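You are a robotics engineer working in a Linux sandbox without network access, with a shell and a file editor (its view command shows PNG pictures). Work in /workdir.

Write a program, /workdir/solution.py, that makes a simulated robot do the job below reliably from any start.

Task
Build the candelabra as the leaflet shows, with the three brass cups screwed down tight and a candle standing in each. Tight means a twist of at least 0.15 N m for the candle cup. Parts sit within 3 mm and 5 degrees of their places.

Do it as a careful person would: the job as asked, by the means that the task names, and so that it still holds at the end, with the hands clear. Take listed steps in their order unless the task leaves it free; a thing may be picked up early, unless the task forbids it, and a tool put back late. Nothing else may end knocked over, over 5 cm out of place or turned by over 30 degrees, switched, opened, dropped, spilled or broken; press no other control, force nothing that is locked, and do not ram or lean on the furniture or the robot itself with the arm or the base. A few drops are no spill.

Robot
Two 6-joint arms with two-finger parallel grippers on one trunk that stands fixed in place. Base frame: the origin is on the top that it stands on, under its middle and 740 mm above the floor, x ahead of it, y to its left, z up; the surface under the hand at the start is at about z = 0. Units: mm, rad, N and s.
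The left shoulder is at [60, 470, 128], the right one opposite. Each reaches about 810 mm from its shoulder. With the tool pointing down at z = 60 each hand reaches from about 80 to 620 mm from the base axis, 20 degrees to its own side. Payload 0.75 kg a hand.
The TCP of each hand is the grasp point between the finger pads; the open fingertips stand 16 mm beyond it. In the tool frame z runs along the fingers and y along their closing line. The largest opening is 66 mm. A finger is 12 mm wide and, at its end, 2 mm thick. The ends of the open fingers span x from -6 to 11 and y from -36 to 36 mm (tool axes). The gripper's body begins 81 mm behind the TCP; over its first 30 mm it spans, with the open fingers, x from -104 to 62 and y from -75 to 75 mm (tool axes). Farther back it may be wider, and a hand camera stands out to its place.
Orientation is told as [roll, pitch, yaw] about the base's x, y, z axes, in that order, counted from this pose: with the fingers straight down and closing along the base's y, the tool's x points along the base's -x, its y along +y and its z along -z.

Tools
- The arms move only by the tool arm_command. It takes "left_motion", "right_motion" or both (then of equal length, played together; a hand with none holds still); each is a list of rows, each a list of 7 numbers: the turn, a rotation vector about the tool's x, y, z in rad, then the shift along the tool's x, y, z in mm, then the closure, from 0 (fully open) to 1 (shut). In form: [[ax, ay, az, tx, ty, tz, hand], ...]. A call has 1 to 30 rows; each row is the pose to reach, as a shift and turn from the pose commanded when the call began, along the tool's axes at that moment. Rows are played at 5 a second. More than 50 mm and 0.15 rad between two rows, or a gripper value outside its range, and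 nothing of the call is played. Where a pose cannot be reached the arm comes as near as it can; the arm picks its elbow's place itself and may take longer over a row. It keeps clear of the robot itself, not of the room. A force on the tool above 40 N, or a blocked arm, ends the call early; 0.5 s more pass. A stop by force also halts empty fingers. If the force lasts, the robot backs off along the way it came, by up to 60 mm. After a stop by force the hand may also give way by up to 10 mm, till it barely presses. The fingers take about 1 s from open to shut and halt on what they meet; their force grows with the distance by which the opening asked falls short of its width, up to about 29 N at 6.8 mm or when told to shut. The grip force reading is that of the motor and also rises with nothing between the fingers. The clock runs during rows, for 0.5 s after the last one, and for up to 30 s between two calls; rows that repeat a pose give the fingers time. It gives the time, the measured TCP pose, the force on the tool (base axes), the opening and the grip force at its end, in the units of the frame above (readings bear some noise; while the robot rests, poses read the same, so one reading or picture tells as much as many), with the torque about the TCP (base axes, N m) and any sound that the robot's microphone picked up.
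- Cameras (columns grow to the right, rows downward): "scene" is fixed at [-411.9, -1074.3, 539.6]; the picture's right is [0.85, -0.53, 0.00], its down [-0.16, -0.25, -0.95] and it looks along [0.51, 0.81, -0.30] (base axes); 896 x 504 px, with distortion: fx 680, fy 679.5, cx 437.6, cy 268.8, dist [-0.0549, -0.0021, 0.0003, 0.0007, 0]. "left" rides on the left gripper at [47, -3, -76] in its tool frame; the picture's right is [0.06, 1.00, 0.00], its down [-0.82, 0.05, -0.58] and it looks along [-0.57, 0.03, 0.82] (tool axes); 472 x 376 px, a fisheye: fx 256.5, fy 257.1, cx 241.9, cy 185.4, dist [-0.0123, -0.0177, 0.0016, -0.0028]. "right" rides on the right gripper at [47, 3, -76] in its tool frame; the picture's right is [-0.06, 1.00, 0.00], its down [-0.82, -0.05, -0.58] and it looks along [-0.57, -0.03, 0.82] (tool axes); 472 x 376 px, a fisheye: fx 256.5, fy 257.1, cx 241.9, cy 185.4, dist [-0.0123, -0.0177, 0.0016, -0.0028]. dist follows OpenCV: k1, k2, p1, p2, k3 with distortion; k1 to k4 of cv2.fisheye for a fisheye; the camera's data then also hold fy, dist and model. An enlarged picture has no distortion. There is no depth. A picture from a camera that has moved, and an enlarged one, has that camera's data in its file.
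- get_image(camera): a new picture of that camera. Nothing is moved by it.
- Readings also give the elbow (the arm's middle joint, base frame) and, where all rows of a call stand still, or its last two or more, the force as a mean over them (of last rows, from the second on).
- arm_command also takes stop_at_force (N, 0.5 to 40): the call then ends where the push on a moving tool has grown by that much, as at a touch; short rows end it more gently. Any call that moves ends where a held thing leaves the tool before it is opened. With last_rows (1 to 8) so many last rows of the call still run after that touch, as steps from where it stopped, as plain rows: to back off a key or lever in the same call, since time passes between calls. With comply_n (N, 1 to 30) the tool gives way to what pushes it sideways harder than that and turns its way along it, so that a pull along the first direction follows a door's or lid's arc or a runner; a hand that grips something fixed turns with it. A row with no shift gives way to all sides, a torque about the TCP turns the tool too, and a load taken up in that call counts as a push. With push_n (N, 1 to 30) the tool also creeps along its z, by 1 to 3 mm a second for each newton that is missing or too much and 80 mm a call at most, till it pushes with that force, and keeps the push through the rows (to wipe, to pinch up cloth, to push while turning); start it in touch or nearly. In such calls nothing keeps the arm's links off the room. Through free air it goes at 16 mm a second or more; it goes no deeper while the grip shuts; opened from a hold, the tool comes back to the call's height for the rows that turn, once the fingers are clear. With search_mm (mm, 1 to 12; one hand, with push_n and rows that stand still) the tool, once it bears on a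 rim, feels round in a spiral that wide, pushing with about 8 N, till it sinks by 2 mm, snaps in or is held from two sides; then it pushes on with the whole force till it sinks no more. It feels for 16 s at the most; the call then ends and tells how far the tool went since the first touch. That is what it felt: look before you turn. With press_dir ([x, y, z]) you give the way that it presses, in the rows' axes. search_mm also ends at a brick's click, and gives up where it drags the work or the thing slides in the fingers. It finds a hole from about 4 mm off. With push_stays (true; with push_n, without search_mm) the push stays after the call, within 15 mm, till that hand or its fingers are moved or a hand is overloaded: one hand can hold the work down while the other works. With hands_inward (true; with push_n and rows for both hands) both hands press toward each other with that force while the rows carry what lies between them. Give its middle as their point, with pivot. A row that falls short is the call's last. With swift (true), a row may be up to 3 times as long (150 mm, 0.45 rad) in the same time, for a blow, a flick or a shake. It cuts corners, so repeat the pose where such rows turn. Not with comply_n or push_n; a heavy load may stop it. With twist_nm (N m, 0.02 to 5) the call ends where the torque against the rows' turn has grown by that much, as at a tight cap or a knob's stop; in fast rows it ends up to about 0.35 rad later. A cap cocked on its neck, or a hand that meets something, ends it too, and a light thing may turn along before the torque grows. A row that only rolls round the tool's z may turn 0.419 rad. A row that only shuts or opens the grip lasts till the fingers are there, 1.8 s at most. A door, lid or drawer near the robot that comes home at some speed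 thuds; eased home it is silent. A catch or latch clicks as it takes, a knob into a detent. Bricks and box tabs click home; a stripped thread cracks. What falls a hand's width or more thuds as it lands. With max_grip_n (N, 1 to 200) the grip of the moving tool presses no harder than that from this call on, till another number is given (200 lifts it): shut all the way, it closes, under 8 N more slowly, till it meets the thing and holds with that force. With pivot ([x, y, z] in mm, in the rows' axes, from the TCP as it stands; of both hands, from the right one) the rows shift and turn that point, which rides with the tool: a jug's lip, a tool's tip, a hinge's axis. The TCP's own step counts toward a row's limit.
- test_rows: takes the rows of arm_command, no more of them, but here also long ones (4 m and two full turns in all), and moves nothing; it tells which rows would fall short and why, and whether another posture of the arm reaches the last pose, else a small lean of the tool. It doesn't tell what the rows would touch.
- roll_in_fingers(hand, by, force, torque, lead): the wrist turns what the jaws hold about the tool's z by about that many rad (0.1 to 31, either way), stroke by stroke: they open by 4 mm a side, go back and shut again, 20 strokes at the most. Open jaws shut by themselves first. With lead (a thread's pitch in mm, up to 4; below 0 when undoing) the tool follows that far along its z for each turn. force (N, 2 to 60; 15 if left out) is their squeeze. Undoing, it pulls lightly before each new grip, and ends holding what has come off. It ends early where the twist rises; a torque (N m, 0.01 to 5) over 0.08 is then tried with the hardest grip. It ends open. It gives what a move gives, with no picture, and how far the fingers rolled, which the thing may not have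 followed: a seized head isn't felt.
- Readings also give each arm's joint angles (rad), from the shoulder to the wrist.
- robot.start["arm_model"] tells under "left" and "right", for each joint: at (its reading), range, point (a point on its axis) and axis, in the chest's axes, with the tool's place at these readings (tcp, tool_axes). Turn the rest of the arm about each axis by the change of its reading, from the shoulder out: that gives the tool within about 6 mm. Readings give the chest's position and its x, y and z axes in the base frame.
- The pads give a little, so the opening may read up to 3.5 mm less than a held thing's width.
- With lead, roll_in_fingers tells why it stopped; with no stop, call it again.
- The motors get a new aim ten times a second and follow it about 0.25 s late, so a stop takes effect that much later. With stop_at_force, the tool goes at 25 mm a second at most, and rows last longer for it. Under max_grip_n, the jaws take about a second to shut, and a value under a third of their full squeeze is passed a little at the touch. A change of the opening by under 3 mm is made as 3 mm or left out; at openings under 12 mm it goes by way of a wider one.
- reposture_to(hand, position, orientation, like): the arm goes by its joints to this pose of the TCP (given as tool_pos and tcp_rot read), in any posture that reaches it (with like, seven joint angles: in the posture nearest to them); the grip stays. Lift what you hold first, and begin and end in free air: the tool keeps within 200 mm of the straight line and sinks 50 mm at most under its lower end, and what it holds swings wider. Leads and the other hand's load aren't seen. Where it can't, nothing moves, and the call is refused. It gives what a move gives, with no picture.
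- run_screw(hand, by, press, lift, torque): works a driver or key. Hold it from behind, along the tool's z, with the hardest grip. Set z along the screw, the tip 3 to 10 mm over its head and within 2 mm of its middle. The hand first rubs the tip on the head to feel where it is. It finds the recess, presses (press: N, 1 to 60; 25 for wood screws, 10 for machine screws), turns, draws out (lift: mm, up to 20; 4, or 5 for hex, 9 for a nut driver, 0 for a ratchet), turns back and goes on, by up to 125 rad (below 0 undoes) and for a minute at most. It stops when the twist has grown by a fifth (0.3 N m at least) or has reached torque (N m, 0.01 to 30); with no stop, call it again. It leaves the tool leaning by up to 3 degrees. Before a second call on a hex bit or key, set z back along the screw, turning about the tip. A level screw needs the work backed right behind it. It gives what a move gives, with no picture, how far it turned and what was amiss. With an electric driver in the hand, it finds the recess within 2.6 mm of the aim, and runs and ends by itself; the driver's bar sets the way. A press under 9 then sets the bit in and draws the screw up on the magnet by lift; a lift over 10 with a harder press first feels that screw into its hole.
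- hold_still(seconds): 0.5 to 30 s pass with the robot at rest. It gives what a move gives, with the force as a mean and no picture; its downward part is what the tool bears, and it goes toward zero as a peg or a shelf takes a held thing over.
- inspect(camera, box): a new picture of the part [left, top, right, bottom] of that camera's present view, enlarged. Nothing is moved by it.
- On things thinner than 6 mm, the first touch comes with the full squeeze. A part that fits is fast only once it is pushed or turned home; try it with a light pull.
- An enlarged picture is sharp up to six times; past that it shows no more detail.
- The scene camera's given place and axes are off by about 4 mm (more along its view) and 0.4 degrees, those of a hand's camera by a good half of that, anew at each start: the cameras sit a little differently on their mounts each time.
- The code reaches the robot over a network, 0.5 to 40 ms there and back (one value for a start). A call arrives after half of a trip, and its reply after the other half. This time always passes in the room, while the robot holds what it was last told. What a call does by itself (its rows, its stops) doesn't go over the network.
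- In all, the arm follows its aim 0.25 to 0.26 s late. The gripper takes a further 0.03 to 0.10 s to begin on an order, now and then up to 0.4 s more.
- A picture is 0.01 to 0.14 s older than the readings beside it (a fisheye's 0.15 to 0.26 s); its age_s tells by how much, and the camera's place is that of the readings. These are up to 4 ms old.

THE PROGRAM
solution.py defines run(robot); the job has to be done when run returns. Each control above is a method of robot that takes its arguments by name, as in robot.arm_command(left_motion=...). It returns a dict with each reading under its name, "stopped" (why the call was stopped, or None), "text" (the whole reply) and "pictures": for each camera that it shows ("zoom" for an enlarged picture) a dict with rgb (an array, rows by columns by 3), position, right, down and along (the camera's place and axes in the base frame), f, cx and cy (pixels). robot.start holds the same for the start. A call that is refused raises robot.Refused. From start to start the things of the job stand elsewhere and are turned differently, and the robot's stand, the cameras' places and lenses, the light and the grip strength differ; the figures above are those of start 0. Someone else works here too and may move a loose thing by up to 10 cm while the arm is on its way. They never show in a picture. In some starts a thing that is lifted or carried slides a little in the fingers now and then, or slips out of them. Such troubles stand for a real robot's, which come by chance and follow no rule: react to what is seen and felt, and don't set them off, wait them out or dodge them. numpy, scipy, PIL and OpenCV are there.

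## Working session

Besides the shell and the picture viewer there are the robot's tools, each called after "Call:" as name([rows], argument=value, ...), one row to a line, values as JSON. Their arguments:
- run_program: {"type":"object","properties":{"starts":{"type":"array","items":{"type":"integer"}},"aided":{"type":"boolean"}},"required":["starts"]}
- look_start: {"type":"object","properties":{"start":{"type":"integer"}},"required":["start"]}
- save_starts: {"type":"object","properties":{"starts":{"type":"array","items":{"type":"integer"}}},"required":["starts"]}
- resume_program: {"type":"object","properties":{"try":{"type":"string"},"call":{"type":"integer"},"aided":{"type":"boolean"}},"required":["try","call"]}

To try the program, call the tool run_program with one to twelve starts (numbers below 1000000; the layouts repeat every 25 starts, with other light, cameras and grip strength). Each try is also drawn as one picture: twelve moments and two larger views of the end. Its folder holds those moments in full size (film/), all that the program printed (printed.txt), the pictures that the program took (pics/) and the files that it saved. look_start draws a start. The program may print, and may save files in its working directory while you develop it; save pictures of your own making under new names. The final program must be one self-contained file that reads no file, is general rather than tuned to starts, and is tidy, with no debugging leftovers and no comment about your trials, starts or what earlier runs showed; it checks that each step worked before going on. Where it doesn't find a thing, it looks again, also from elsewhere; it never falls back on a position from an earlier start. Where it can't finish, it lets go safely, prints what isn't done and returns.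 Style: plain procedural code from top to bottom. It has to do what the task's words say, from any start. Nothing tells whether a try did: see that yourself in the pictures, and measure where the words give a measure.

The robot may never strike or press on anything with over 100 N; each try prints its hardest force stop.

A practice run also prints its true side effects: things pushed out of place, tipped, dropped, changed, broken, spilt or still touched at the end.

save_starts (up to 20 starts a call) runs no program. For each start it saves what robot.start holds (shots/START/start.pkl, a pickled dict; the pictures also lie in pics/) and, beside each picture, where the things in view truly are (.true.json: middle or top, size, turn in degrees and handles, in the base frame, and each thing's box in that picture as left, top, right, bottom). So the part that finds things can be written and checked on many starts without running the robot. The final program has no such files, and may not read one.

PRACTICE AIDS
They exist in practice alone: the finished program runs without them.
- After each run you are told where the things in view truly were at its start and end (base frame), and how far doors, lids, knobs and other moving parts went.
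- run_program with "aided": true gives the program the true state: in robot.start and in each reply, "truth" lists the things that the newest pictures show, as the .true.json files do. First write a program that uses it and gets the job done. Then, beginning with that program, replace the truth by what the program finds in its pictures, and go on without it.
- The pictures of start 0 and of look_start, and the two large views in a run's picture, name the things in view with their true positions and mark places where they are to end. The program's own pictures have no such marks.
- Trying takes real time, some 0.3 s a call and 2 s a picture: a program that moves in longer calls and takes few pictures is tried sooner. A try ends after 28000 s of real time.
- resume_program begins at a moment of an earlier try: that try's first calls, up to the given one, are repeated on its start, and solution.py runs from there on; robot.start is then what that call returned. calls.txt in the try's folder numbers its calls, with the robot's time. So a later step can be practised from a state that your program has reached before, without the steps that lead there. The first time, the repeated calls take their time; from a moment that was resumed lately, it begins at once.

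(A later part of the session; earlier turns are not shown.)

```bash
cd /workdir; sed -n 1050,1520p solution.py
```

```text
    return poses


def strangers(thing):
    return [other for other in things if not part_of(other, thing)]


def overlaps(thing):
    """Whether a thing's believed place is taken by another thing."""
    middle, others = point_of(thing, middle_of(thing)), strangers(thing)
    if any(other['kind'] == thing['kind'] and np.linalg.norm(point_of(other, middle_of(other)) - middle) < 32 for other in others):
        return True
    return bool(others) and gaps(np.array([[*middle, 6]]), np.array(discs_of(None, others)))[0] < 0


def covered(hand, picture, thing):
    """Whether known things would hide much of a thing from the camera."""
    place, axes, _ = relative(thing, hand['camera'])
    alone, behind = (len(sample(picture, thing, place, axes, others)[0]) for others in ((), solids(hand['camera'], strangers(thing))))
    return behind < 0.6 * alone


def candidates(hand, picture, thing, around):
    """Where in a picture a thing may rest, within 150 mm of a point: (score, place, axes), best first."""
    origin, view = pose_of(hand['camera'])
    spread = view.T @ np.diag([24, 24, 4]) ** 2 @ view
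    poses, found = resting_poses(thing), []
    coarse = len(poses) > 2 or thing['kind'] == 'foot'
    finest, count, budget = (3, 2, 2500) if thing['kind'] == 'arm' else (2, 3, 5000) if coarse else (1, 5, 9000)
    for axes, height in poses:
        for offset in [(0, 0)] + [115 * about_z(k * np.pi / 3)[:2, 0] for k in range(6)]:
            place = np.array([*np.add(around, offset) - (axes @ middle_of(thing))[:2], height])
            samples = sample(picture, thing, view.T @ (place - origin), view.T @ axes)
            if len(samples[0]) > 25:
                shifts, scores = search(picture, samples, spread, finest, count, budget, 12)
                found += [(score, place + view @ shift, axes) for shift, score in zip(shifts, scores)]
    return sorted(found, key=lambda option: -option[0])


def suppose(hand, thing, place, axes):
    """Takes a thing to be roughly where the hand's camera has just shown it."""
    settle(thing, None, place, axes, [1e-3] * 3 + [0.003, 0.003, 1e-3])
    tied = np.eye(len(state['cov']))
    tied[thing['at'].start + np.array([0, 1, 2, 5])] = np.linalg.solve(lever(place, np.eye(3)), slopes_of(hand['camera']))[[0, 1, 2, 5]]
    state['cov'] = tied @ state['cov'] @ tied.T
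    loosen(thing, [3, 3, 8, 0, 0, 0], pose_of(hand['camera'])[1])
    tilt = 0.08 * thing['astray']
    loosen(thing, [0, 0, 0, tilt, tilt, 0.12 if thing['kind'] == 'arm' else tilt], about=place + axes @ middle_of(thing))


def rests_well(thing):
    """Tells whether a thing that was just seen stands as high as it should, and takes that height in."""
    place, height, sigma = thing['place'], RESTS[thing['kind']], 0.3 if thing['kind'] == 'foot' else 4
    if abs(place[2] - height) > 6 + sigma + 3 * np.sqrt(state['cov'][thing['at'], thing['at']][2, 2]):
        return False
    learn(thing, None, np.zeros(3), np.array([*place[:2], height]), thing['axes'], np.eye(1, 6, 2) / sigma)
    return True


def spot(hand, picture, thing, options):
    """Checks likely poses of a standing thing in enlarged pictures, and keeps the first that holds."""
    checked = []
    while options and options[0][0] > 0.3 and len(checked) < 6:
        _, place, axes = options.pop(0)
        if any(np.linalg.norm(place - other) < 12 and np.trace(axes.T @ turned) > 2.8 for other, turned in checked):
            continue
        suppose(hand, thing, place, axes)
        if not overlaps(thing) and not covered(hand, picture, thing):
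            checked.append((place, axes))
            if see(hand, thing) and not overlaps(thing) and not covered(hand, picture, thing) and rests_well(thing):
                return True
    return False


def blank_known(hand, picture):
    """Blanks out the things in a picture whose places are known."""
    clear = picture['clear'].astype(np.uint8)
    circle = np.array([about_z(angle)[:, 0] for angle in np.arange(0, 6.2, np.pi / 8)])
    for shape, origin, axes in solids(hand['camera'], things):
        for radius, *ends in shape['slabs']:
            rim = origin + np.vstack([circle * (radius + 2) + UP * height for height in ends]) @ axes.T
            if rim[:, 2].min() > 20:
                cv2.fillConvexPoly(clear, cv2.convexHull(np.int32(pixels(picture, rim))), 0)
    picture.update(clear=clear > 0, fields={})


def any_poses(hand, picture, thing, middle, likely):
    """The likeliest poses, of all there are, of a thing that lies about at a middle point, perhaps with the likely axes."""
    kind, point, (origin, view) = thing['kind'], middle_of(thing), pose_of(hand['camera'])

    def scored(middle, axes, spread, finest):
        samples = sample(picture, thing, view.T @ (middle - axes @ point - origin), view.T @ axes)
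        if len(samples[0]) < 25:
            return -1, middle, axes
        shifts, scores = search(picture, samples, view.T @ np.diag(spread) ** 2 @ view, finest, 1, 700)
        return scores[0], middle + view @ shifts[0], axes

    def resting(axes):
        return origin + (middle - origin) * (8 + (axes @ point)[2] - underside(kind, axes) - origin[2]) / (middle - origin)[2]

    def best_of(options, count):
        kept = []
        for score, middle, axes in sorted(options, key=lambda option: -option[0]):
            if all(axes[:, 2] @ other[:, 2] < 0.96 or kind == 'arm' and abs(axes[:, 0] @ other[:, 0]) < 0.98 for _, _, other in kept):
                kept.append((score, middle, axes))
        return kept[:count]

    if kind == 'arm':
        every = [tipped(kind, heading, angle) for angle in (0.2, 0.6, 1.0, 1.3, 1.6, 2.0) for heading in np.arange(0, 6.2, np.pi / 14)]
    else:
        every = [tipped(kind, heading, angle) for angle in np.linspace(0, np.pi, 11)
                 for heading in np.linspace(0, 2 * np.pi, 1 + int(20 * np.sin(angle)), endpoint=False)]
    size = max(shape['radius'] + np.linalg.norm(offset) for shape, offset, _ in PARTS[kind])
    options = [scored(resting(axes), axes, [5 + size / 10, 5 + size / 10, 4], size / 20) for axes in every]
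    ways = [np.zeros(3)] + [sign * way for way in np.eye(3)[:3 if kind == 'arm' else 2] for sign in (1, -1)]
    for step, count in ((0.16, 8), (0.11, 6), (0.06, 5)):
        options = [max((scored(middle, axes @ turn(step * way), [3, 3, 4], step * size / 5) for way in ways), key=lambda option: option[0])
                   for _, middle, axes in best_of(options, count)]
    options = [scored(resting(likely), likely, [5, 5, 2], 1)] + best_of(options, 4)
    options += [(score, middle, axes @ about_y(np.pi)) for score, middle, axes in options[:3] if kind in ('stem', 'candle', 'pan')]
    return [(middle - axes @ point, axes) for _, middle, axes in options]


def examine(hand, thing, middle, likely):
    """Looks closely, and from two sides, for a thing that may lie in any way about at a middle point."""
    if not go_and_view(hand, middle, 260, 160, (0.4, 0, 0)):
        return False
    centre = (middle - pose_of(hand['camera'])[0]) @ pose_of(hand['camera'])[1]
    picture = take_picture(hand, centre + np.r_[np.eye(3), -np.eye(3)] * {'arm': 135, 'candle': 110, 'stem': 70}.get(thing['kind'], 50))
    if picture is None:
        return False
    blank_known(hand, picture)
    fits = [(0, None)]
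    for place, axes in any_poses(hand, picture, thing, middle, likely):
        pose = (place + axes @ UP * 14, axes @ about_y(np.pi)) if thing['kind'] == 'collar' and axes[2, 2] < 0 else (place, axes)
        suppose(hand, thing, *pose)
        found = match(hand, picture, thing, middle_of(thing))
        if found and found['share'] > 0.5:
            origin, view = pose_of(hand['camera'])
            fits.append((found['quality'], (origin + view @ (found['place'] - found['axes'] @ found['point']), view @ found['axes'])))
    quality, pose = max(fits, key=lambda fit: fit[0])
    if quality < 0.4:
        return False
    suppose(hand, thing, *pose)
    if not see(hand, thing) or overlaps(thing) or not -15 < ground_of(thing) < 50:
        return False
    middle = point_of(thing, middle_of(thing))
    return any(go_and_view(hand, middle, 260, 160, wish) and see(hand, thing) for wish in ((-0.5, 0.3, 0), (0, 0.5, 0)))


def spot_fallen(hand, thing, options):
    """Examines the likeliest places of a thing that has fallen."""
    middles, obstacles = [], np.array(fixtures())
    for score, place, axes in options:
        middle = place + axes @ middle_of(thing)
        if score > 0.35 and len(middles) < 2 and all(np.linalg.norm((middle - other)[:2]) > 40 for other in middles) \
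                and gaps(np.array([[*middle[:2], 45, 0]]), obstacles)[0] > -12:
            middles.append(middle)
            if examine(hand, thing, middle, axes):
                return True
    return False


def wide_picture(hand, station):
    origin, view = pose_of(hand['camera'])
    ring = [np.array([*station, 30]) + about_z(angle)[:, 0] * 210 for angle in np.arange(0, 6.2, np.pi / 4)]
    return take_picture(hand, (np.array(ring) - origin) @ view)


def near(point, reach):
    return [thing for thing in things if thing['on'] is None and np.linalg.norm((pose_of(thing)[0] - point)[:2]) < reach]


def survey(hand, wanted, stations):
    """Looks from one station after another, and from either side in turn, until all wanted things are found."""
    side = np.sign(SHOULDERS[hand['side']][1])
    for number, station in enumerate(stations):
        if all(map(known, wanted)):
            return
        if not go_and_view(hand, np.array([*station, 0.0]), 370, 290, (0.5 * side * (-1) ** number, -0.2, 0)):
            continue
        picture, options = wide_picture(hand, station), {}
        for thing in wanted:
            if picture and not known(thing):
                thing['sunk'] = 30 if thing['kind'] == 'candle' and not thing['astray'] else -99
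                if thing['astray']:
                    blank_known(hand, picture)
                if thing['kind'] not in options:
                    options[thing['kind']] = candidates(hand, picture, thing, station)
                likely = options[thing['kind']]
                if spot_fallen(hand, thing, likely) if thing['astray'] else spot(hand, picture, thing, likely):
                    things.append(thing)
    for thing in wanted:
        if not known(thing):
            raise Stuck('the %s was not found' % thing['kind'])


def around(point):
    """Stations from which to search round a point, the near ones first."""
    offsets = [(0, 0), (0, 0), (0, 130), (0, -130), (130, 0), (-130, 0), (130, 220), (130, -220), (-100, 220), (-100, -220), (0, 0)]
    return [np.add(point[:2], offset) for offset in offsets]


def find_again(hand, thing):
    """Searches round the place where a thing was last believed to be."""
    (place, axes), middle = pose_of(thing), point_of(thing, middle_of(thing))
    go_and_view(hand, middle * [1, 1, 0], 370, 290, (0, -0.2, 0))
    forget(thing)
    try:
        survey(hand, [thing], around(middle)[:None if thing['astray'] or thing['kind'] == 'foot' else 2])
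    except Stuck:
        settle(thing, None, place, axes, [30, 30, 5, 0.01, 0.01, 0.1])
        lose(thing)
        raise


def calibrate(hand, point, floor, wishes):
    """Looks at the things round a point from several postures, which shows how the arm differs from its readings."""
    for wish in wishes:
        if go_and_view(hand, point, 250, floor, wish):
            for thing in near(point, 140):
                see(hand, thing)


def note_board(thing, along, size, ahead, pegs):
    """Adds the board on which a thing waits, and its pegs (forward, sideways, radius, height), to the obstacles."""
    mark, axes = new_thing(thing['kind']), about_z(np.arctan(-along[0] / along[1]))
    settle(mark, thing, np.zeros(3), np.eye(3), [1e-3] * 6)
    hand_over(mark, None)
    table = -UP * RESTS[thing['kind']]
    rows = [block(table + axes[:, 0] * ahead, axes, size[0] + 3, size[1] + 3, -50, size[2])]
    rows += [disc(table + axes @ [x, y, 0], UP, radius + 2.5, 0, top) for x, y, radius, top in pegs]
    state['fixtures'] += [(mark, row) for row in rows]


def note_boards(arm, cups, candles):
    """Notes the two trays, whose pegs hardly show against the wood, and the candles' holder."""
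    cups, candles = (sorted(group, key=lambda thing: thing['place'][1]) for group in (cups, candles))
    note_board(cups[1], cups[2]['place'] - cups[0]['place'], (160, 250, TRAY), -43,
               [(x, y, 3.5, 23) for x in (0, -84) for y in (-85, 0, 85)])
    note_board(arm, arm['axes'][:, 0], (150, 230, TRAY), -38, [(0, 0, 9, 40), (0, 0, 3.5, 58), (-75, 60, 3.5, 26), (-75, -50, 3.5, 23)])
    note_board(candles[1], candles[2]['place'] - candles[0]['place'], (46, 186, 30), 0, [])


def note_leaflet(hand, cups):
    """Keeps the hands off the leaflet, which leans back behind the cups; where its lower edge doesn't show, right behind them."""
    nearest = max(cup['place'][0] for cup in cups) + 45
    station, edge = (nearest + 90, 370), []
    picture = go_and_view(hand, np.array([*station, 0]), 370, 290, (0, -0.1, 0)) and wide_picture(hand, station)
    origin, view = pose_of(hand['camera'])
    for y in range(260, 481, 20) if picture else ():
        line = np.linspace([nearest, y, 0], [nearest + 260, y, 0], 131)
        seen, index = in_view(picture, pixels(picture, (line - origin) @ view))
        paper = np.convolve(seen & (picture['colours'][index[:, 1], index[:, 0], 1] > 0.5), np.ones(3), 'same') == 3
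        first = np.argmax(paper | ~seen)
        if paper[first]:
            edge.append(line[first])
    x, y = np.transpose(edge)[:2] if len(edge) > 4 else (np.full(2, nearest + 10), np.arange(2))
    slope = np.clip(theilslopes(x, y)[0], -0.4, 0.4)
    front, face = np.array([min(x + slope * (410 - y)) - 10, 410, 0]), about_z(-np.arctan(slope)) @ about_y(0.33)
    state['fixtures'].append((None, block(front + 40 * face[:, 0], face, 80, 570 * np.hypot(1, slope), -30, 285)))


# ---------------------------------------------------------------- taking and putting down

# For each kind: its width, how high on it the pads bear, how far beyond the TCP on the fingers, and the tool's tilts.
GRIPS = {'foot': (8, 135, 5, (0, 0.2, 0.4, 0.6)), 'stem': (52, 36, 3, (0.45, 0.6, 0.75)), 'collar': (28, 8.5, 11.5, (0.3, 0.45, 0.6)),
         'arm': (26, 19, 5, (0.3, 0.45, 0.6)), 'pan': (52, 10, 11, (0, -0.2, -0.4)), 'cup': (29, 24, 6, (0,)),
         'candle': (21, 58, 3, (0.6, 0.72, 0.85))}
SPINS = [about_z(angle) for angle in np.arange(0, 2 * np.pi, np.pi / 16)]


def tool_for(hold, place, axes, back=0):
    """The tool pose that has a thing with this hold (its pose in the tool's frame) at a place and axes, or so far short of it."""
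    tool = axes @ hold[1].T
    return place - tool @ (hold[0] + UP * back), tool


def hold_of(thing):
    return thing['place'], thing['axes']


def open_gap(thing):
    return min(66, GRIPS[thing['kind']][0] + 16)


def best_placing(hand, thing, hold, targets, lift):
    """Of some target poses for a thing, the one that the hand serves best, also lift mm higher: its cost and the pose."""
    balls, discs = hand_balls(open_gap(thing)), surroundings(hand, [thing])
    square = np.eye(3) if thing['kind'] == 'arm' else about_z(np.arctan2(*hold[1][1, :2]))
    options = []
    for place, axes in targets:
        postures = [joints_for(hand, *tool_for(hold, place + UP * height, axes @ square)) for height in (0, lift)]
        cost = max(map(strain, postures))
        if thing['kind'] == 'cup' and cost < np.inf and place[2] > 100:
            cost += (postures[0][5] + 2) ** 2
        options.append((cost, (place, axes @ square), postures))
    best = np.inf, None
    for cost, pose, postures in sorted(options, key=lambda option: option[0]):
        if cost >= best[0]:
            break
        room = min(clearance(hand, q, balls, discs) for q in postures)
        if room > 0.5 and cost + 6 / (room + 1) < best[0]:
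            best = cost + 6 / (room + 1), pose
    return best


def holds(thing, tilt, height):
    """The ways to hold a thing at a height, with the tool at a tilt to its axis and the fingertips off the ground; each with a cost."""
    axes, headings, depth = pose_of(thing)[1], np.arange(0, 2 * np.pi, np.pi / 12), GRIPS[thing['kind']][2]
    if quarters(thing) == 1:
        headings = np.arctan2(-axes[2, 1], -axes[2, 0]) + np.pi * (tilt < 0) + np.array([0, -0.25, 0.25, -0.5, 0.5])
        height, depth = (28, 13) if thing['kind'] == 'arm' else (height, depth)
    for heading in headings:
        grip = leaning(heading, tilt).T
        up = grip @ axes[2]
        beyond = 6 * abs(up[0]) - (16 - depth) * up[2]
        raised = max(0, 1.4 + beyond + open_gap(thing) / 2 * abs(up[1]) + underside(thing['kind'], axes) - height * axes[2, 2])
        if beyond - raised > 1:
            yield 0.3 * raised + 6 * abs(up[1]), (UP * depth - grip @ UP * height - up * [raised, 0, raised], grip)


def levelled(discs, ground):
    """Discs in which a top that seems a little higher than the ground under a thing is taken to be that ground."""
    over, discs = discs[:, 2] + discs[:, 8] - ground, discs.copy()
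    discs[:, 8] -= over * ((discs[:, 5] > 0.999) & (over > 0) & (over < 6))
    return discs


def grips(hand, thing, tilts, discs):
    """The holds in which the hand can take a thing where it is, with their costs, cheapest first."""
    kind, opened = thing['kind'], hand_balls(open_gap(thing))
    balls, above_tips, found = np.r_[opened, hand_balls(GRIPS[kind][0] + 4)], opened[opened[:, 2] < -5], []
    for shift in (0, 15, 32, 50) if kind == 'candle' and thing['astray'] else (0,):
        for tilt in tilts:
            for cost, hold in holds(thing, tilt, GRIPS[kind][1] + shift):
                postures = [joints_for(hand, *tool_for(hold, *pose_of(thing), back)) for back in (0, 25, 60)]
                cost += max(map(strain, postures)) + 15 * max(0, -tilt) * (quarters(thing) == 0) + shift / 10
                if cost < np.inf and all(clearance(hand, q, balls, discs) > -1.5 for q in postures):
                    room = min(clearance(hand, q, above_tips, discs) for q in postures)
                    found += [(cost + 15 / room, hold)] if room > 2 else []
    return sorted(found, key=lambda grip: grip[0])


def plan_grip(hand, thing, tilts, targets, lift):
    """The hold with which the hand can both take a thing and bring it to one of the targets, or None."""
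    best, placings = (np.inf, None), {}
    for cost, hold in grips(hand, thing, tilts, levelled(surroundings(hand), ground_of(thing))):
        if cost >= best[0]:
            break
        alike = tuple(np.round(np.r_[hold[0], 50 * (hold[1].ravel() if thing['kind'] == 'arm' else hold[1][:, 2])]))
        if alike not in placings:
            placings[alike] = best_placing(hand, thing, hold, targets, lift)[0]
        if cost + placings[alike] < best[0]:
            best = cost + placings[alike], hold
    return best[1]


def home_in(hand, goal, tolerance, tries=6):
    """Brings the tool within a tolerance of a pose (given by a function, as the belief may change); gives up where it is held back."""
    ahead = [np.inf, np.inf]
    for _ in range(tries):
        (place, axes), (wanted, wanted_axes) = pose_of(hand), goal()
        miss, square = (wanted - place) @ axes, np.linalg.norm(turn_of(axes @ wanted_axes.T)) < 0.03
        ahead.append(miss[2])
        level = square and abs(miss[2]) < 0.7 + 1.2 * tolerance
        if level and np.linalg.norm(miss[:2]) < tolerance:
            return True
        if min(ahead[-2:]) > 3 and ahead[-1] > 0.7 * ahead[-3] > 2:
            break
        if level and np.linalg.norm(miss) < 4:
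            nudge(hand, place, wanted - place, [0, 1, 2], [3, 4])
        elif not glide(hand, wanted, wanted_axes) and hand['reply']['stopped']:
            break
    return False


def arrive(hand, goal, tolerance):
    """Homes in on a pose, with a second try, and tells whether the tool is at least near it."""
    return any(home_in(hand, goal, tolerance, tries) or np.linalg.norm(goal()[0] - pose_of(hand)[0]) < 3 for tries in (6, 2)
               if tries == 6 or not hand['reply']['stopped'])


def allow_slip(thing, amount):
    """A held thing may slide between the pads and swing about the line that joins them; the arm may also turn on its hub."""
    loosen(thing, np.array([1, 0.2, 1, 0.005, 0.03, 0.005]) * amount, about=UP * GRIPS[thing['kind']][2])
    loosen(thing, [0, 0, 0, 0, 0, 0.1 * min(amount, 2) * (thing['kind'] == 'arm')], thing['axes'])


def allow_nudges(amount=1.0):
    """The candelabra may have slid a little, and its arm may have swung."""
    for thing in things:
        if thing['fitted']:
            sigmas = {'foot': [1.5, 1.5, 0, 0, 0, 0.01], 'arm': [0.1, 0.1, 0.05, 0.004, 0.004, 0.04]}
            loosen(thing, np.array(sigmas.get(thing['kind'], [0.1, 0.1, 0.05, 0.002, 0.002, 0])) * amount)


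def sighted(hand, thing, point=None, reach=0):
    """Sees a thing; where it is not as expected, looks again and allows for more of an unseen move."""
    lean = 0.01 if thing['kind'] == 'candle' or thing['astray'] else 0.003
    for amount in (0, 2, 5, 11)[:3 + (thing['on'] is hand)]:
        doubt_posture(hand, 0.0005 * amount * (thing['on'] is not hand))
        if thing['on'] is hand:
            allow_slip(thing, amount)
        elif thing['fitted']:
            allow_nudges(amount)
        else:
            loosen(thing, np.array([1.5, 1.5, 0.3, lean, lean, 0.03]) * amount)
        if see(hand, thing, point, reach):
            return True
    return False


def find(hand, thing, point=None, reach=0):
    if not sighted(hand, thing, point, reach):
        raise Stuck('the %s is not where it was expected' % thing['kind'])


def take(hand, thing, tilts, targets, lift):
    """Takes a thing and lifts it clear of its rest; tells whether there was a hold that also serves one of the targets."""
    def goal(back):
        return tool_for(hold, *pose_of(thing), back)

    hold = plan_grip(hand, thing, tilts, targets, lift)
    if hold is None:
        return False
    set_fingers(hand, open_gap(thing))
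    go_to(hand, joints_for(hand, *goal(60)))
    find(hand, thing)
    home_in(hand, lambda: goal(28), 2.5, 2)
    find(hand, thing)
    arrived = arrive(hand, lambda: goal(0), 1.2)
    if arrived:
        find(hand, thing)
    if not (arrived and arrive(hand, lambda: goal(0), 0.8 if thing['kind'] == 'cup' else 1.2)):
        tcp, tool = goal(0)
        if quarters(thing) != 1:
            state['fixtures'] += [(None, disc(tcp + tool @ [0, sign * open_gap(thing) / 2, 16], UP, 3, -8, 3)) for sign in (1, -1)]
        raise Stuck('the hand does not get to the %s' % thing['kind'])
    set_fingers(hand, 0)
    if abs(hand['gap'] + 1 - GRIPS[thing['kind']][0]) > 4:
        raise Stuck('the %s is not between the pads' % thing['kind'])
    hand_over(thing, hand)
    loosen(thing, [0.7, 1.5, 0.7, 0.012, 0.012, 0.012])
    allow_slip(thing, 1)
    see(hand, thing)
    tcp, tool = pose_of(hand)
    shift_by(hand, UP * 34, 8)
    allow_slip(thing, 1)
    thing['sunk'] = -99
    if not sighted(hand, thing):
        glide(hand, tcp + UP * 4, tool, 4, touching=True, stop_at_force=15)
        let_go(hand, thing, None)
        lose(thing)
        raise Stuck('the %s has slid in the fingers' % thing['kind'])
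    return True


def back_off(hand):
    shift_by(hand, -45 * pose_of(hand)[1][:, 2], 15)


def let_go(hand, thing, on):
    hand_over(thing, on)
    set_fingers(hand, open_gap(thing) - 4)
    back_off(hand)


def put_down(hand, thing, targets):
    """Sets the held thing on the table in one of the target poses."""
    def goal(height):
```

```bash
cd /workdir; sed -n 1520,1980p solution.py
```

```text
    def goal(height):
        return tool_for(hold_of(thing), pose[0] + UP * height, pose[1])

    while True:
        pose = best_placing(hand, thing, hold_of(thing), targets, 25)[1]
        if pose is None:
            raise Stuck('there is no room to put the %s down' % thing['kind'])
        if travel(hand, [joints_for(hand, *goal(25))]):
            break
        targets = [target for target in targets if np.linalg.norm(target[0] - pose[0]) > 35]
    allow_slip(thing, 1)
    sighted(hand, thing)
    home_in(hand, lambda: goal(6), 3, 3)
    glide(hand, *goal(-5), 4, touching=True)
    let_go(hand, thing, None)
    settle(thing, None, [*thing['place'][:2], pose[0][2]], pose[1], [4, 4, 0.2, 0.002, 0.002, 0.01])


def fitting_tilts(thing):
    """The tool's tilts to a thing's axis in which it can go straight from where it is to its seat."""
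    return (GRIPS[thing['kind']][3], () if thing['kind'] in ('pan', 'cup') else (0.7, 0.85, 1.0), ())[quarters(thing)]


def righting_tilts(thing):
    """The tilts in which a thing can be given a quarter turn toward upright."""
    return quarters(thing) * QUARTER - np.array([0.6, 0.7, 0.8])


def free_spots(hand, thing, angle):
    """Poses on free table, for a thing tipped by an angle, from which the hand can well take it for its next step."""
    kind, lying = thing['kind'], 1 < angle < 2
    balls, discs, spots, rated = balls_of(PARTS[kind]), surroundings(hand, [thing]), [], []
    for spot in (np.array([x, y, 0]) for x in range(110, 421, 30) for y in range(-200, 251, 30)):
        outward = (spot - SHOULDERS[hand['side']])[:2]
        for aside in () if np.linalg.norm(outward) > 540 else (-2.2, -1.7, -1.2, 1.2, 1.7, 2.2) if lying else (0,):
            axes = tipped(kind, np.arctan2(*outward[::-1]) + aside, angle)
            place = spot - axes @ middle_of(thing) * [1, 1, 0] - UP * underside(kind, axes)
            spots.append((gaps(np.c_[balls[:, :3] @ axes.T + place, balls[:, 3]], discs[1:]).min(), place, axes))
    spots = [spot for spot in spots if spot[0] > 10]
    for room, place, axes in spots[::len(spots) // 120 + 1]:
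        there = dict(thing, on=None, place=place, axes=axes, astray=False)
        ways = grips(hand, there, fitting_tilts(there) or righting_tilts(there), np.r_[discs, discs_of(None, [there])])
        rated += [(ways[0][0] + 60 / room, place, axes)] if ways else []
    rated.sort(key=lambda spot: spot[0])
    return [(place, axes @ spin) for _, place, axes in rated[:25 if lying else 10] for spin in SPINS[::16 if lying else 2]]


def stand_by(hand):
    """Has a hand set down what it holds, and takes it out of the way."""
    for thing in carried(hand):
        set_aside(hand, thing)
    park(hand)


def change_to(hand):
    if state['working'] is not hand:
        stand_by(other_hand(hand))
        state['working'] = hand


def set_aside(hand, thing):
    """Puts a held thing on free table in any way that its hold allows."""
    angles = {'foot': (0,), 'arm': (QUARTER, QUARTER - 0.4), 'candle': (QUARTER, QUARTER - 0.4)}.get(thing['kind'], (0, QUARTER, 0.5))
    for angle in angles:
        targets = free_spots(hand, thing, angle)
        if best_placing(hand, thing, hold_of(thing), targets, 25)[1] is not None:
            break
    put_down(hand, thing, targets)
    lose(thing)


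def set_right(hand, thing):
    """Gives a thing that can't be taken as it lies a quarter turn toward upright, or else a better place."""
    count = quarters(thing)
    ways = [(righting_tilts(thing), (count - 1) * (QUARTER - 0.15))] if count and thing['kind'] != 'arm' else []
    ways.append((count * QUARTER + np.array([0, 0.35, -0.35, 0.7, -0.7]), count * QUARTER))
    ways = [(np.r_[tilts, -tilts] if count == 1 else tilts, free_spots(hand, thing, angle)) for tilts, angle in ways]
    for helper in (hand, other_hand(hand)):
        change_to(helper)
        for tilts, targets in ways:
            if take(helper, thing, tilts, targets, 25):
                put_down(helper, thing, targets)
                lose(thing)
                change_to(hand)
                return find_again(hand, thing)
    raise Stuck('there is no room to grip the %s' % thing['kind'])


def fetch(hand, thing, targets, lift):
    """Takes a thing in a hold that serves one of the targets, setting it right first where need be."""
    for _ in range(5):
        if take(hand, thing, fitting_tilts(thing), targets, lift):
            return
        set_right(hand, thing)
    raise Stuck('the %s does not come to lie right' % thing['kind'])


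# ---------------------------------------------------------------- fitting

def find_candelabra(hand):
    """Looks where the candelabra stands now and how its arm is turned; where that isn't clear, also from other sides."""
    foot, arms = state['foot'], [thing for thing in things if thing['fitted'] and thing['kind'] == 'arm']
    for aside, swing in ((0, 0.08), (0.5, 0.25), (-0.5, 0.5)):
        loosen(foot, [12, 12, 0, 0, 0, 0.03])
        if not (known(foot) and go_and_view(hand, point_of(foot, UP * 70), 280, 250, (aside, 0.3, 0)) and see(hand, foot)):
            find_again(hand, foot)
        for arm in arms:
            loosen(arm, np.array([3, 3, 4, 0.04, 0.04, 1]) * swing)
        if all(sighted(hand, arm) for arm in arms):
            return
    raise Stuck('the arm of the candelabra is not where it was')


def look_at_frame(hand):
    """Takes a look at the parts that carry the others."""
    for thing in things:
        if thing['fitted'] and thing['kind'] in ('foot', 'arm'):
            see(hand, thing)


def lower_onto(hand, thing, host, seat, tip, spins):
    """Brings the held thing over a seat of the host and lowers it past the tip that stands this high above the seat."""
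    def point(height):
        return point_of(host, seat + UP * height)

    pose = best_placing(hand, thing, hold_of(thing), [(point(0), axes) for axes in spins], tip + 30)[1]
    if pose is None:
        raise Stuck('there is no room to place the %s' % thing['kind'])

    def goal(height):
        return tool_for(hold_of(thing), point(height), pose[1])

    def miss():
        """How high the thing is over the tip, and how far beside it the shoulder alone would lower it."""
        place = pose_of(thing)[0]
        way = slopes_at(hand, place)[:, 1]
        height = (place - point(tip))[2]
        return height, place - way * height / way[2] - point(tip)

    def look():
        see(hand, host, seat + UP * (tip - 5), 25)
        find(hand, thing)

    def centre(tolerance):
        for _ in range(6):
            aside = miss()[1] + drift
            if np.linalg.norm(aside) < tolerance:
                break
            nudge(hand, pose_of(thing)[0], -aside, [0, 1], [3, 4])

    def sink(height, touching=False):
        nudge(hand, pose_of(thing)[0], UP * (height - miss()[0]), [2], [1], touching=touching)

    tcp, tool = goal(tip + 30)
    go_to(hand, joints_for(hand, tcp - tool[:, 0] * {'pan': 42, 'cup': 15}.get(thing['kind'], 0), tool))
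    allow_slip(thing, 0.6)
    find(hand, thing)
    look_at_frame(hand)
    find(hand, host, seat + UP * (tip - 5), 25)
    drift = np.zeros(3)
    for _ in range(5):
        for _ in range(4):
            q = joints_for(hand, *goal(tip))
            if q is None:
                raise Stuck('the place of the %s is out of reach' % thing['kind'])
            q[1] += 13 / slopes_at(hand, point(tip))[2, 1]
            follow(hand, [q], 12)
            height, aside = miss()
            if np.linalg.norm(aside) < 3 and abs(height - 13) < 4:
                break
        look()
        centre(1.2)
        for _ in range(4):
            if miss()[0] < 6:
                break
            sink(4)
        look()
        centre(0.5)
        sink(-4 if thing['kind'] == 'cup' else -8, True)
        allow_slip(thing, 1)
        allow_nudges(0.5)
        look()
        height, aside = miss()
        if height < (-0.6 if thing['kind'] == 'cup' else -2.5):
            break
        drift += 0.7 * unit(aside)
    else:
        raise Stuck('the %s does not go on' % thing['kind'])
    if thing['kind'] != 'cup':
        if tip > 15:
            for height in np.linspace(tip - 8, 4, 2 + int(tip / 40))[1:]:
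                glide(hand, *goal(height), 8)
        sink(-tip - 2, True)


def check_seat(hand, thing, host, seat):
    """Looks how far a part that was let go is off its seat, and notes whether it is fitted; a cup is once its thread has caught."""
    play = 0.025 if thing['kind'] == 'candle' else 0.008
    axes = pose_of(host)[1].T @ pose_of(thing)[1]
    allow_nudges()
    settle(thing, host, seat, about_z(np.arctan2(axes[1, 0], axes[0, 0])), [0.4, 0.4, 2, play, play, 0.1])
    forget(thing)
    things.append(thing)
    thing['fitted'] = True
    look_at_frame(hand)
    off = np.linalg.norm(thing['place'] - seat) if sighted(hand, thing) else np.inf
    thing['fitted'] = bool(off < (5.8 if thing['kind'] == 'cup' else 2.8))
    return off


PITCH = 1.25
FIRM, LEAST = 0.27, 0.2


def twist(hand, count):
    """The wrist's torque about the tool's z as a mean of some readings; about 0.04 N m of it is the joint's own friction."""
    felt = []
    while len(felt) < count:
        if felt:
            send(hand, [hand['aim']])
        felt.append(-np.array(hand['reply'][hand['side'] + '_torque']) @ read_pose(hand['reply'], hand['side'])[1][:, 2])
    return np.mean(felt)


def roll(hand, angle, **options):
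    """Turns the wrist and sinks as the thread does."""
    place, axes = hand['aim']
    angles = np.linspace(0, angle, 2 + int(angle / 0.125))[1:]
    done = send(hand, [(place + axes[:, 2] * PITCH * a / (2 * np.pi), axes @ about_z(a)) for a in angles], **options)
    return done


def run_down(hand, far_to_go):
    """Turns a held cup as far as the wrist goes, and tells whether it came to bear before that."""
    for _ in range(50):
        if hand['joints'][5] > 2.4:
            return False
        if not (roll(hand, min(2.4, 2.55 - hand['joints'][5]), twist_nm=0.12) if far_to_go else roll(hand, 0.12)):
            break
        if twist(hand, 1) > 0.09 and twist(hand, 3) > 0.105:
            break
    return True


def tighten(hand):
    """Turns a held cup in small steps until it is tight or the pads slip, and gives the torque that it bore."""
    start, gap, best = pose_of(hand)[0], hand['gap'], 0.0
    for _ in range(12):
        roll(hand, 0.035)
        best = max(best, twist(hand, 3 if twist(hand, 1) > 0.17 else 1))
        if best > FIRM or np.linalg.norm(pose_of(hand)[0] - start) > 3 or hand['gap'] < max(23, gap - 1.2):
            break
    return best


def askew(cup):
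    """Whether a held cup's axis is too far off the wrist's for screwing."""
    return np.linalg.norm(cup['axes'][:2, 2]) > 0.08 or np.linalg.norm(cup['place'][:2]) > 3


def screw_down(hand, cup, host, seat):
    """Screws on a cup stroke by stroke, pressing lightly so that the thread does not lift the candelabra."""
    def goal(back=0):
        tool = pose_of(hand)[1]
        return point_of(cup, UP * (sum(GRIPS['cup'][1:3]) + back)), turn(np.cross(tool[:, 2], -pose_of(host)[1][:, 2])) @ tool

    if not carried(hand):
        above = joints_for(hand, goal(35)[0], DOWN)
        go_to(hand, None if above is None else np.r_[above[:5], -2.5])
        find(hand, cup)
    height, torques = (relative(cup, host)[0] - seat)[2], [0.0]
    for _ in range(12):
        if not carried(hand):
            if not arrive(hand, goal, 0.8):
                raise Stuck('the hand does not get to the cup')
            set_fingers(hand, 0)
            nudge(hand, pose_of(hand)[0], -2.5 * UP, [2], [1], touching=True)
        torques.append(tighten(hand) if torques[-1] > 0.16 or run_down(hand, height > 2.3) else 0.0)
        follow(hand, [hand['joints']], 8, touching=True)
        if carried(hand):
            allow_slip(cup, 1)
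            allow_nudges()
            look_at_frame(hand)
            if sighted(hand, cup) and (relative(cup, host)[0] - seat)[2] > 5.3:
                raise Stuck('the thread of the cup does not catch')
            hand_over(cup, host)
        set_fingers(hand, 42)
        tight = max(torques) >= max(LEAST, FIRM - 0.017 * sum(torque > 0.16 for torque in torques))
        if not tight:
            q = joints_for(hand, *goal(), hand['joints'])
            follow(hand, [np.r_[(hand['joints'] if q is None else q)[:5], -2.5]], 45)
        height = check_seat(hand, cup, host, seat)
        if tight and height < 1.8:
            back_off(hand)
            return
        if tight or not cup['fitted']:
            raise Stuck('the cup does not run down its thread')
    raise Stuck('the cup does not get tight')


def over_seat(thing, host, seat, tip):
    offset = pose_of(thing)[0] - point_of(host, seat)
    return np.linalg.norm(offset[:2]) < 20 and -10 < offset[2] < tip + 50


def lift_off(hand, thing, host, seat, tip):
    if over_seat(thing, host, seat, tip):
        shift_by(hand, UP * max(5, (point_of(host, seat + UP * (tip + 25)) - pose_of(thing)[0])[2]), 8)


def take_stock(hand, thing, host, seat, tip):
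    """Frees the hand, and looks what has become of the candelabra and of the part that is to go on it."""
    at_seat = over_seat(thing, host, seat, tip)
    if carried(hand):
        lift_off(hand, thing, host, seat, tip)
        return find_candelabra(hand)
    set_fingers(hand, open_gap(thing))
    back_off(hand)
    find_candelabra(hand)
    if at_seat:
        for aside in (0.3, -0.5, 0.9):
            in_sight = go_and_view(hand, point_of(host, seat + middle_of(thing)), 230, 150, (aside, 0.5, 0))
            if in_sight and check_seat(hand, thing, host, seat) < np.inf:
                return
        thing['fitted'] = False
        lose(thing)
    find_again(hand, thing)


def fit_part(hand, thing, host, seat, tip, spins=SPINS):
    """Fits a part on its seat, over the tip that stands this high above it; after a mishap, takes stock and goes on."""
    for attempt in range(7):
        try:
            fresh = state['working'] is not hand
            change_to(hand)
            if attempt or thing['fitted']:
                take_stock(hand, thing, host, seat, tip)
            elif fresh:
                find_candelabra(hand)
            if not thing['fitted']:
                targets = [(point_of(host, seat), axes) for axes in spins]
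                if carried(hand) and (not sighted(hand, thing) or thing['kind'] == 'cup' and askew(thing)
                                      or best_placing(hand, thing, hold_of(thing), targets, tip + 30)[1] is None):
                    set_aside(hand, thing)
                    find_again(hand, thing)
                if not carried(hand):
                    fetch(hand, thing, targets, tip + 30)
                    lift_off(hand, thing, host, seat, tip)
                lower_onto(hand, thing, host, seat, tip, spins)
            if thing['kind'] == 'cup':
                if carried(hand) and askew(thing):
                    raise Stuck('the cup has slid in the fingers')
                screw_down(hand, thing, host, seat)
            elif carried(hand):
                let_go(hand, thing, host)
                check_seat(hand, thing, host, seat)
            if thing['fitted']:
                return
            raise Stuck('the %s does not sit right' % thing['kind'])
        except (Stuck, state['robot'].Refused) as trouble:
            print('Setback:', trouble)
    thing['fitted'] = False
    raise Stuck('the %s could not be fitted' % thing['kind'])


# ---------------------------------------------------------------- the job

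# Where both hands reach the candelabra, and how its arm is turned so that both ends lie about as far from either shoulder.
SITE, ARM_YAW = np.array([262.0, 45, 0]), 0.44


def find_kit(foot, stem, collar, arm, pans, cups, candles):
    """Finds the parts, and learns from them how each arm differs from its readings."""
    left, right = hands['left'], hands['right']
    for_left, for_right = pans + cups, [stem, arm, collar] + candles
    for hand in (left, right):
        shift_by(hand, UP * (320 - pose_of(hand)[0][2]))
    park(right)
    survey(left, [foot], [(260, 120), (330, 60), (180, 120), (260, 220), (260, 0), (380, 160)])
    calibrate(left, pose_of(foot)[0] + UP * 60, 260, [(0, 0, 1.4), (0.6, 0.5, 0), (-0.6, 0.5, 0)])
    survey(left, for_left, [(265, 375), (300, 430), (200, 330), (200, 460), (300, 300), (265, 375)])
    note_leaflet(left, cups)
    calibrate(left, np.mean([pose_of(thing)[0] for thing in for_left], 0), 200, [(0, 0, 1.4), (0, 0, -1.4)])
    stations = [(305, -295), (370, -310), (200, -350), (300, -180), (220, -220), (400, -400), (305, -295)]
    survey(right, [stem], stations)
    calibrate(right, pose_of(stem)[0] + UP * 35, 230, [(0, 0, 1.4), (0.6, 0.5, 0), (-0.6, 0.5, 0)])
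    survey(right, for_right, stations)
    calibrate(right, np.mean([pose_of(thing)[0] for thing in for_right], 0), 200, [(0, 0, 1.4), (0, 0, -1.4)])
    note_boards(arm, cups, candles)


def place_foot(foot):
    """The left hand carries the foot by its rod to the site, until the right hand finds it there."""
    left, right = hands['left'], hands['right']
    targets = [(SITE, axes) for axes in SPINS]
    for attempt in range(6):
        try:
            change_to(left)
            if attempt and not carried(left):
                set_fingers(left, open_gap(foot))
                back_off(left)
                find_again(left, foot)
            if np.linalg.norm(pose_of(foot)[0] - SITE) > 15 and not carried(left):
                fetch(left, foot, targets, 25)
            if carried(left):
                put_down(left, foot, targets)
                find(left, foot)
            change_to(right)
            find_candelabra(right)
            calibrate(right, point_of(foot, UP * 60), 200, [(0.6, 0.6, 0.7), (-0.6, 0.6, -0.7)])
            find(right, foot)
            if np.linalg.norm(pose_of(foot)[0] - SITE) < 28:
                foot['fitted'] = True
                return
        except (Stuck, state['robot'].Refused) as trouble:
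            print('Setback:', trouble)
    raise Stuck('the foot could not be brought to where both hands reach it')


def next_of(group):
    """The waiting part of a group that lies nearest to the middle of the table."""
    return min((thing for thing in group if not thing['fitted']), key=lambda thing: abs(thing['place'][1]))


def clear_hands():
    """Sets down whatever is still held, and takes the hands away."""
    for hand in sorted(hands.values(), key=lambda hand: hand is not state['working']):
        for _ in range(3):
            try:
                stand_by(hand)
                break
            except (Stuck, state['robot'].Refused) as trouble:
                print('Setback:', trouble)


def run(robot):
    begin(robot)
    left, right = hands['left'], hands['right']
    foot, stem, collar, arm = (new_thing(kind) for kind in ('foot', 'stem', 'collar', 'arm'))
    pans, cups, candles = ([new_thing(kind) for _ in range(3)] for kind in ('pan', 'cup', 'candle'))
    threads = [(foot, UP * 153), (arm, STUDS[0]), (arm, STUDS[1])]
    state['foot'] = foot
    try:
        find_kit(foot, stem, collar, arm, pans, cups, candles)
        place_foot(foot)
        fit_part(right, stem, foot, UP * 34, 132)
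        fit_part(right, collar, foot, UP * 109, 57)
        fit_part(right, arm, foot, UP * 123, 43, [about_z(ARM_YAW), about_z(ARM_YAW + np.pi)])
        for host, seat in threads:
            fit_part(left, next_of(pans), host, seat, 13)
        for host, seat in threads:
            fit_part(left, next_of(cups), host, seat + UP * 5.4, 7.6)
        for cup in sorted(cups, key=lambda cup: -np.linalg.norm(pose_of(cup)[0] - SHOULDERS['right'])):
            fit_part(right, next_of(candles), cup, UP * 15, 21)
        for candle in candles:
            fit_part(right, candle, candle['on'], UP * 15, 21)
    except (Stuck, robot.Refused) as trouble:
        print('Stopped:', trouble)
    clear_hands()
    missing = [thing['kind'] for thing in [foot, stem, collar, arm] + pans + cups + candles if not thing['fitted']]
    print('Not done, as these parts are not fitted: ' + ', '.join(missing) if missing else 'The candelabra is built.')
```

```bash
cd /workdir; wc -l runs/036_start105/calls.txt; ls runs/036_start105/pics | wc -l; ls runs/036_start105/pics | tail -60 | tr '\n' ' '; echo; ls runs/036_start105/film; tail -5 runs/036_start105/calls.txt; cat dev/mont.py
```

```text
1064 runs/036_start105/calls.txt
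736
821_zoom.json 821_zoom.png 825_zoom.json 825_zoom.png 826_zoom.json 826_zoom.png 827_zoom.json 827_zoom.png 832_zoom.json 832_zoom.png 833_zoom.json 833_zoom.png 834_zoom.json 834_zoom.png 846_zoom.json 846_zoom.png 847_zoom.json 847_zoom.png 848_zoom.json 848_zoom.png 904_zoom.json 904_zoom.png 905_zoom.json 905_zoom.png 906_zoom.json 906_zoom.png 960_zoom.json 960_zoom.png 961_zoom.json 961_zoom.png 962_zoom.json 962_zoom.png 967_zoom.json 967_zoom.png 968_zoom.json 968_zoom.png 972_zoom.json 972_zoom.png 974_zoom.json 974_zoom.png 976_zoom.json 976_zoom.png 978_zoom.json 978_zoom.png 980_zoom.json 980_zoom.png 983_zoom.json 983_zoom.png 984_zoom.json 984_zoom.png 985_zoom.json 985_zoom.png 990_zoom.json 990_zoom.png 991_zoom.json 991_zoom.png 994_zoom.json 994_zoom.png 995_zoom.json 995_zoom.png 
00_0s.png
01_39s.png
02_89s.png
03_133s.png
04_188s.png
05_299s.png
06_411s.png
07_628s.png
08_737s.png
09_866s.png
10_1066s.png
11_1202s.png
1060 1196.9 s inspect
1061 1197.0 s inspect
1062 1197.3 s inspect
1063 1201.5 s arm_command
1064 1202.4 s arm_command
import sys
from PIL import Image, ImageDraw
def mont(files,out,cols=3,w=None,label=True):
    ims=[Image.open(f).convert('RGB') if isinstance(f,str) else Image.fromarray(f) for f in files]
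    if w: ims=[im.resize((w,int(im.height*w/im.width)),Image.LANCZOS) for im in ims]
    W=max(i.width for i in ims); H=max(i.height for i in ims)
    rows=(len(ims)+cols-1)//cols
    M=Image.new('RGB',(W*cols,H*rows))
    for k,im in enumerate(ims):
        M.paste(im,((k%cols)*W,(k//cols)*H))
        if label: ImageDraw.Draw(M).text(((k%cols)*W+3,(k//cols)*H+3),files[k].split('/')[-1] if isinstance(files[k],str) else str(k),fill=(0,255,0))
    M.save(out)
if __name__=='__main__':
    mont(sys.argv[4:],sys.argv[1],int(sys.argv[2]),int(sys.argv[3]) or None)
```

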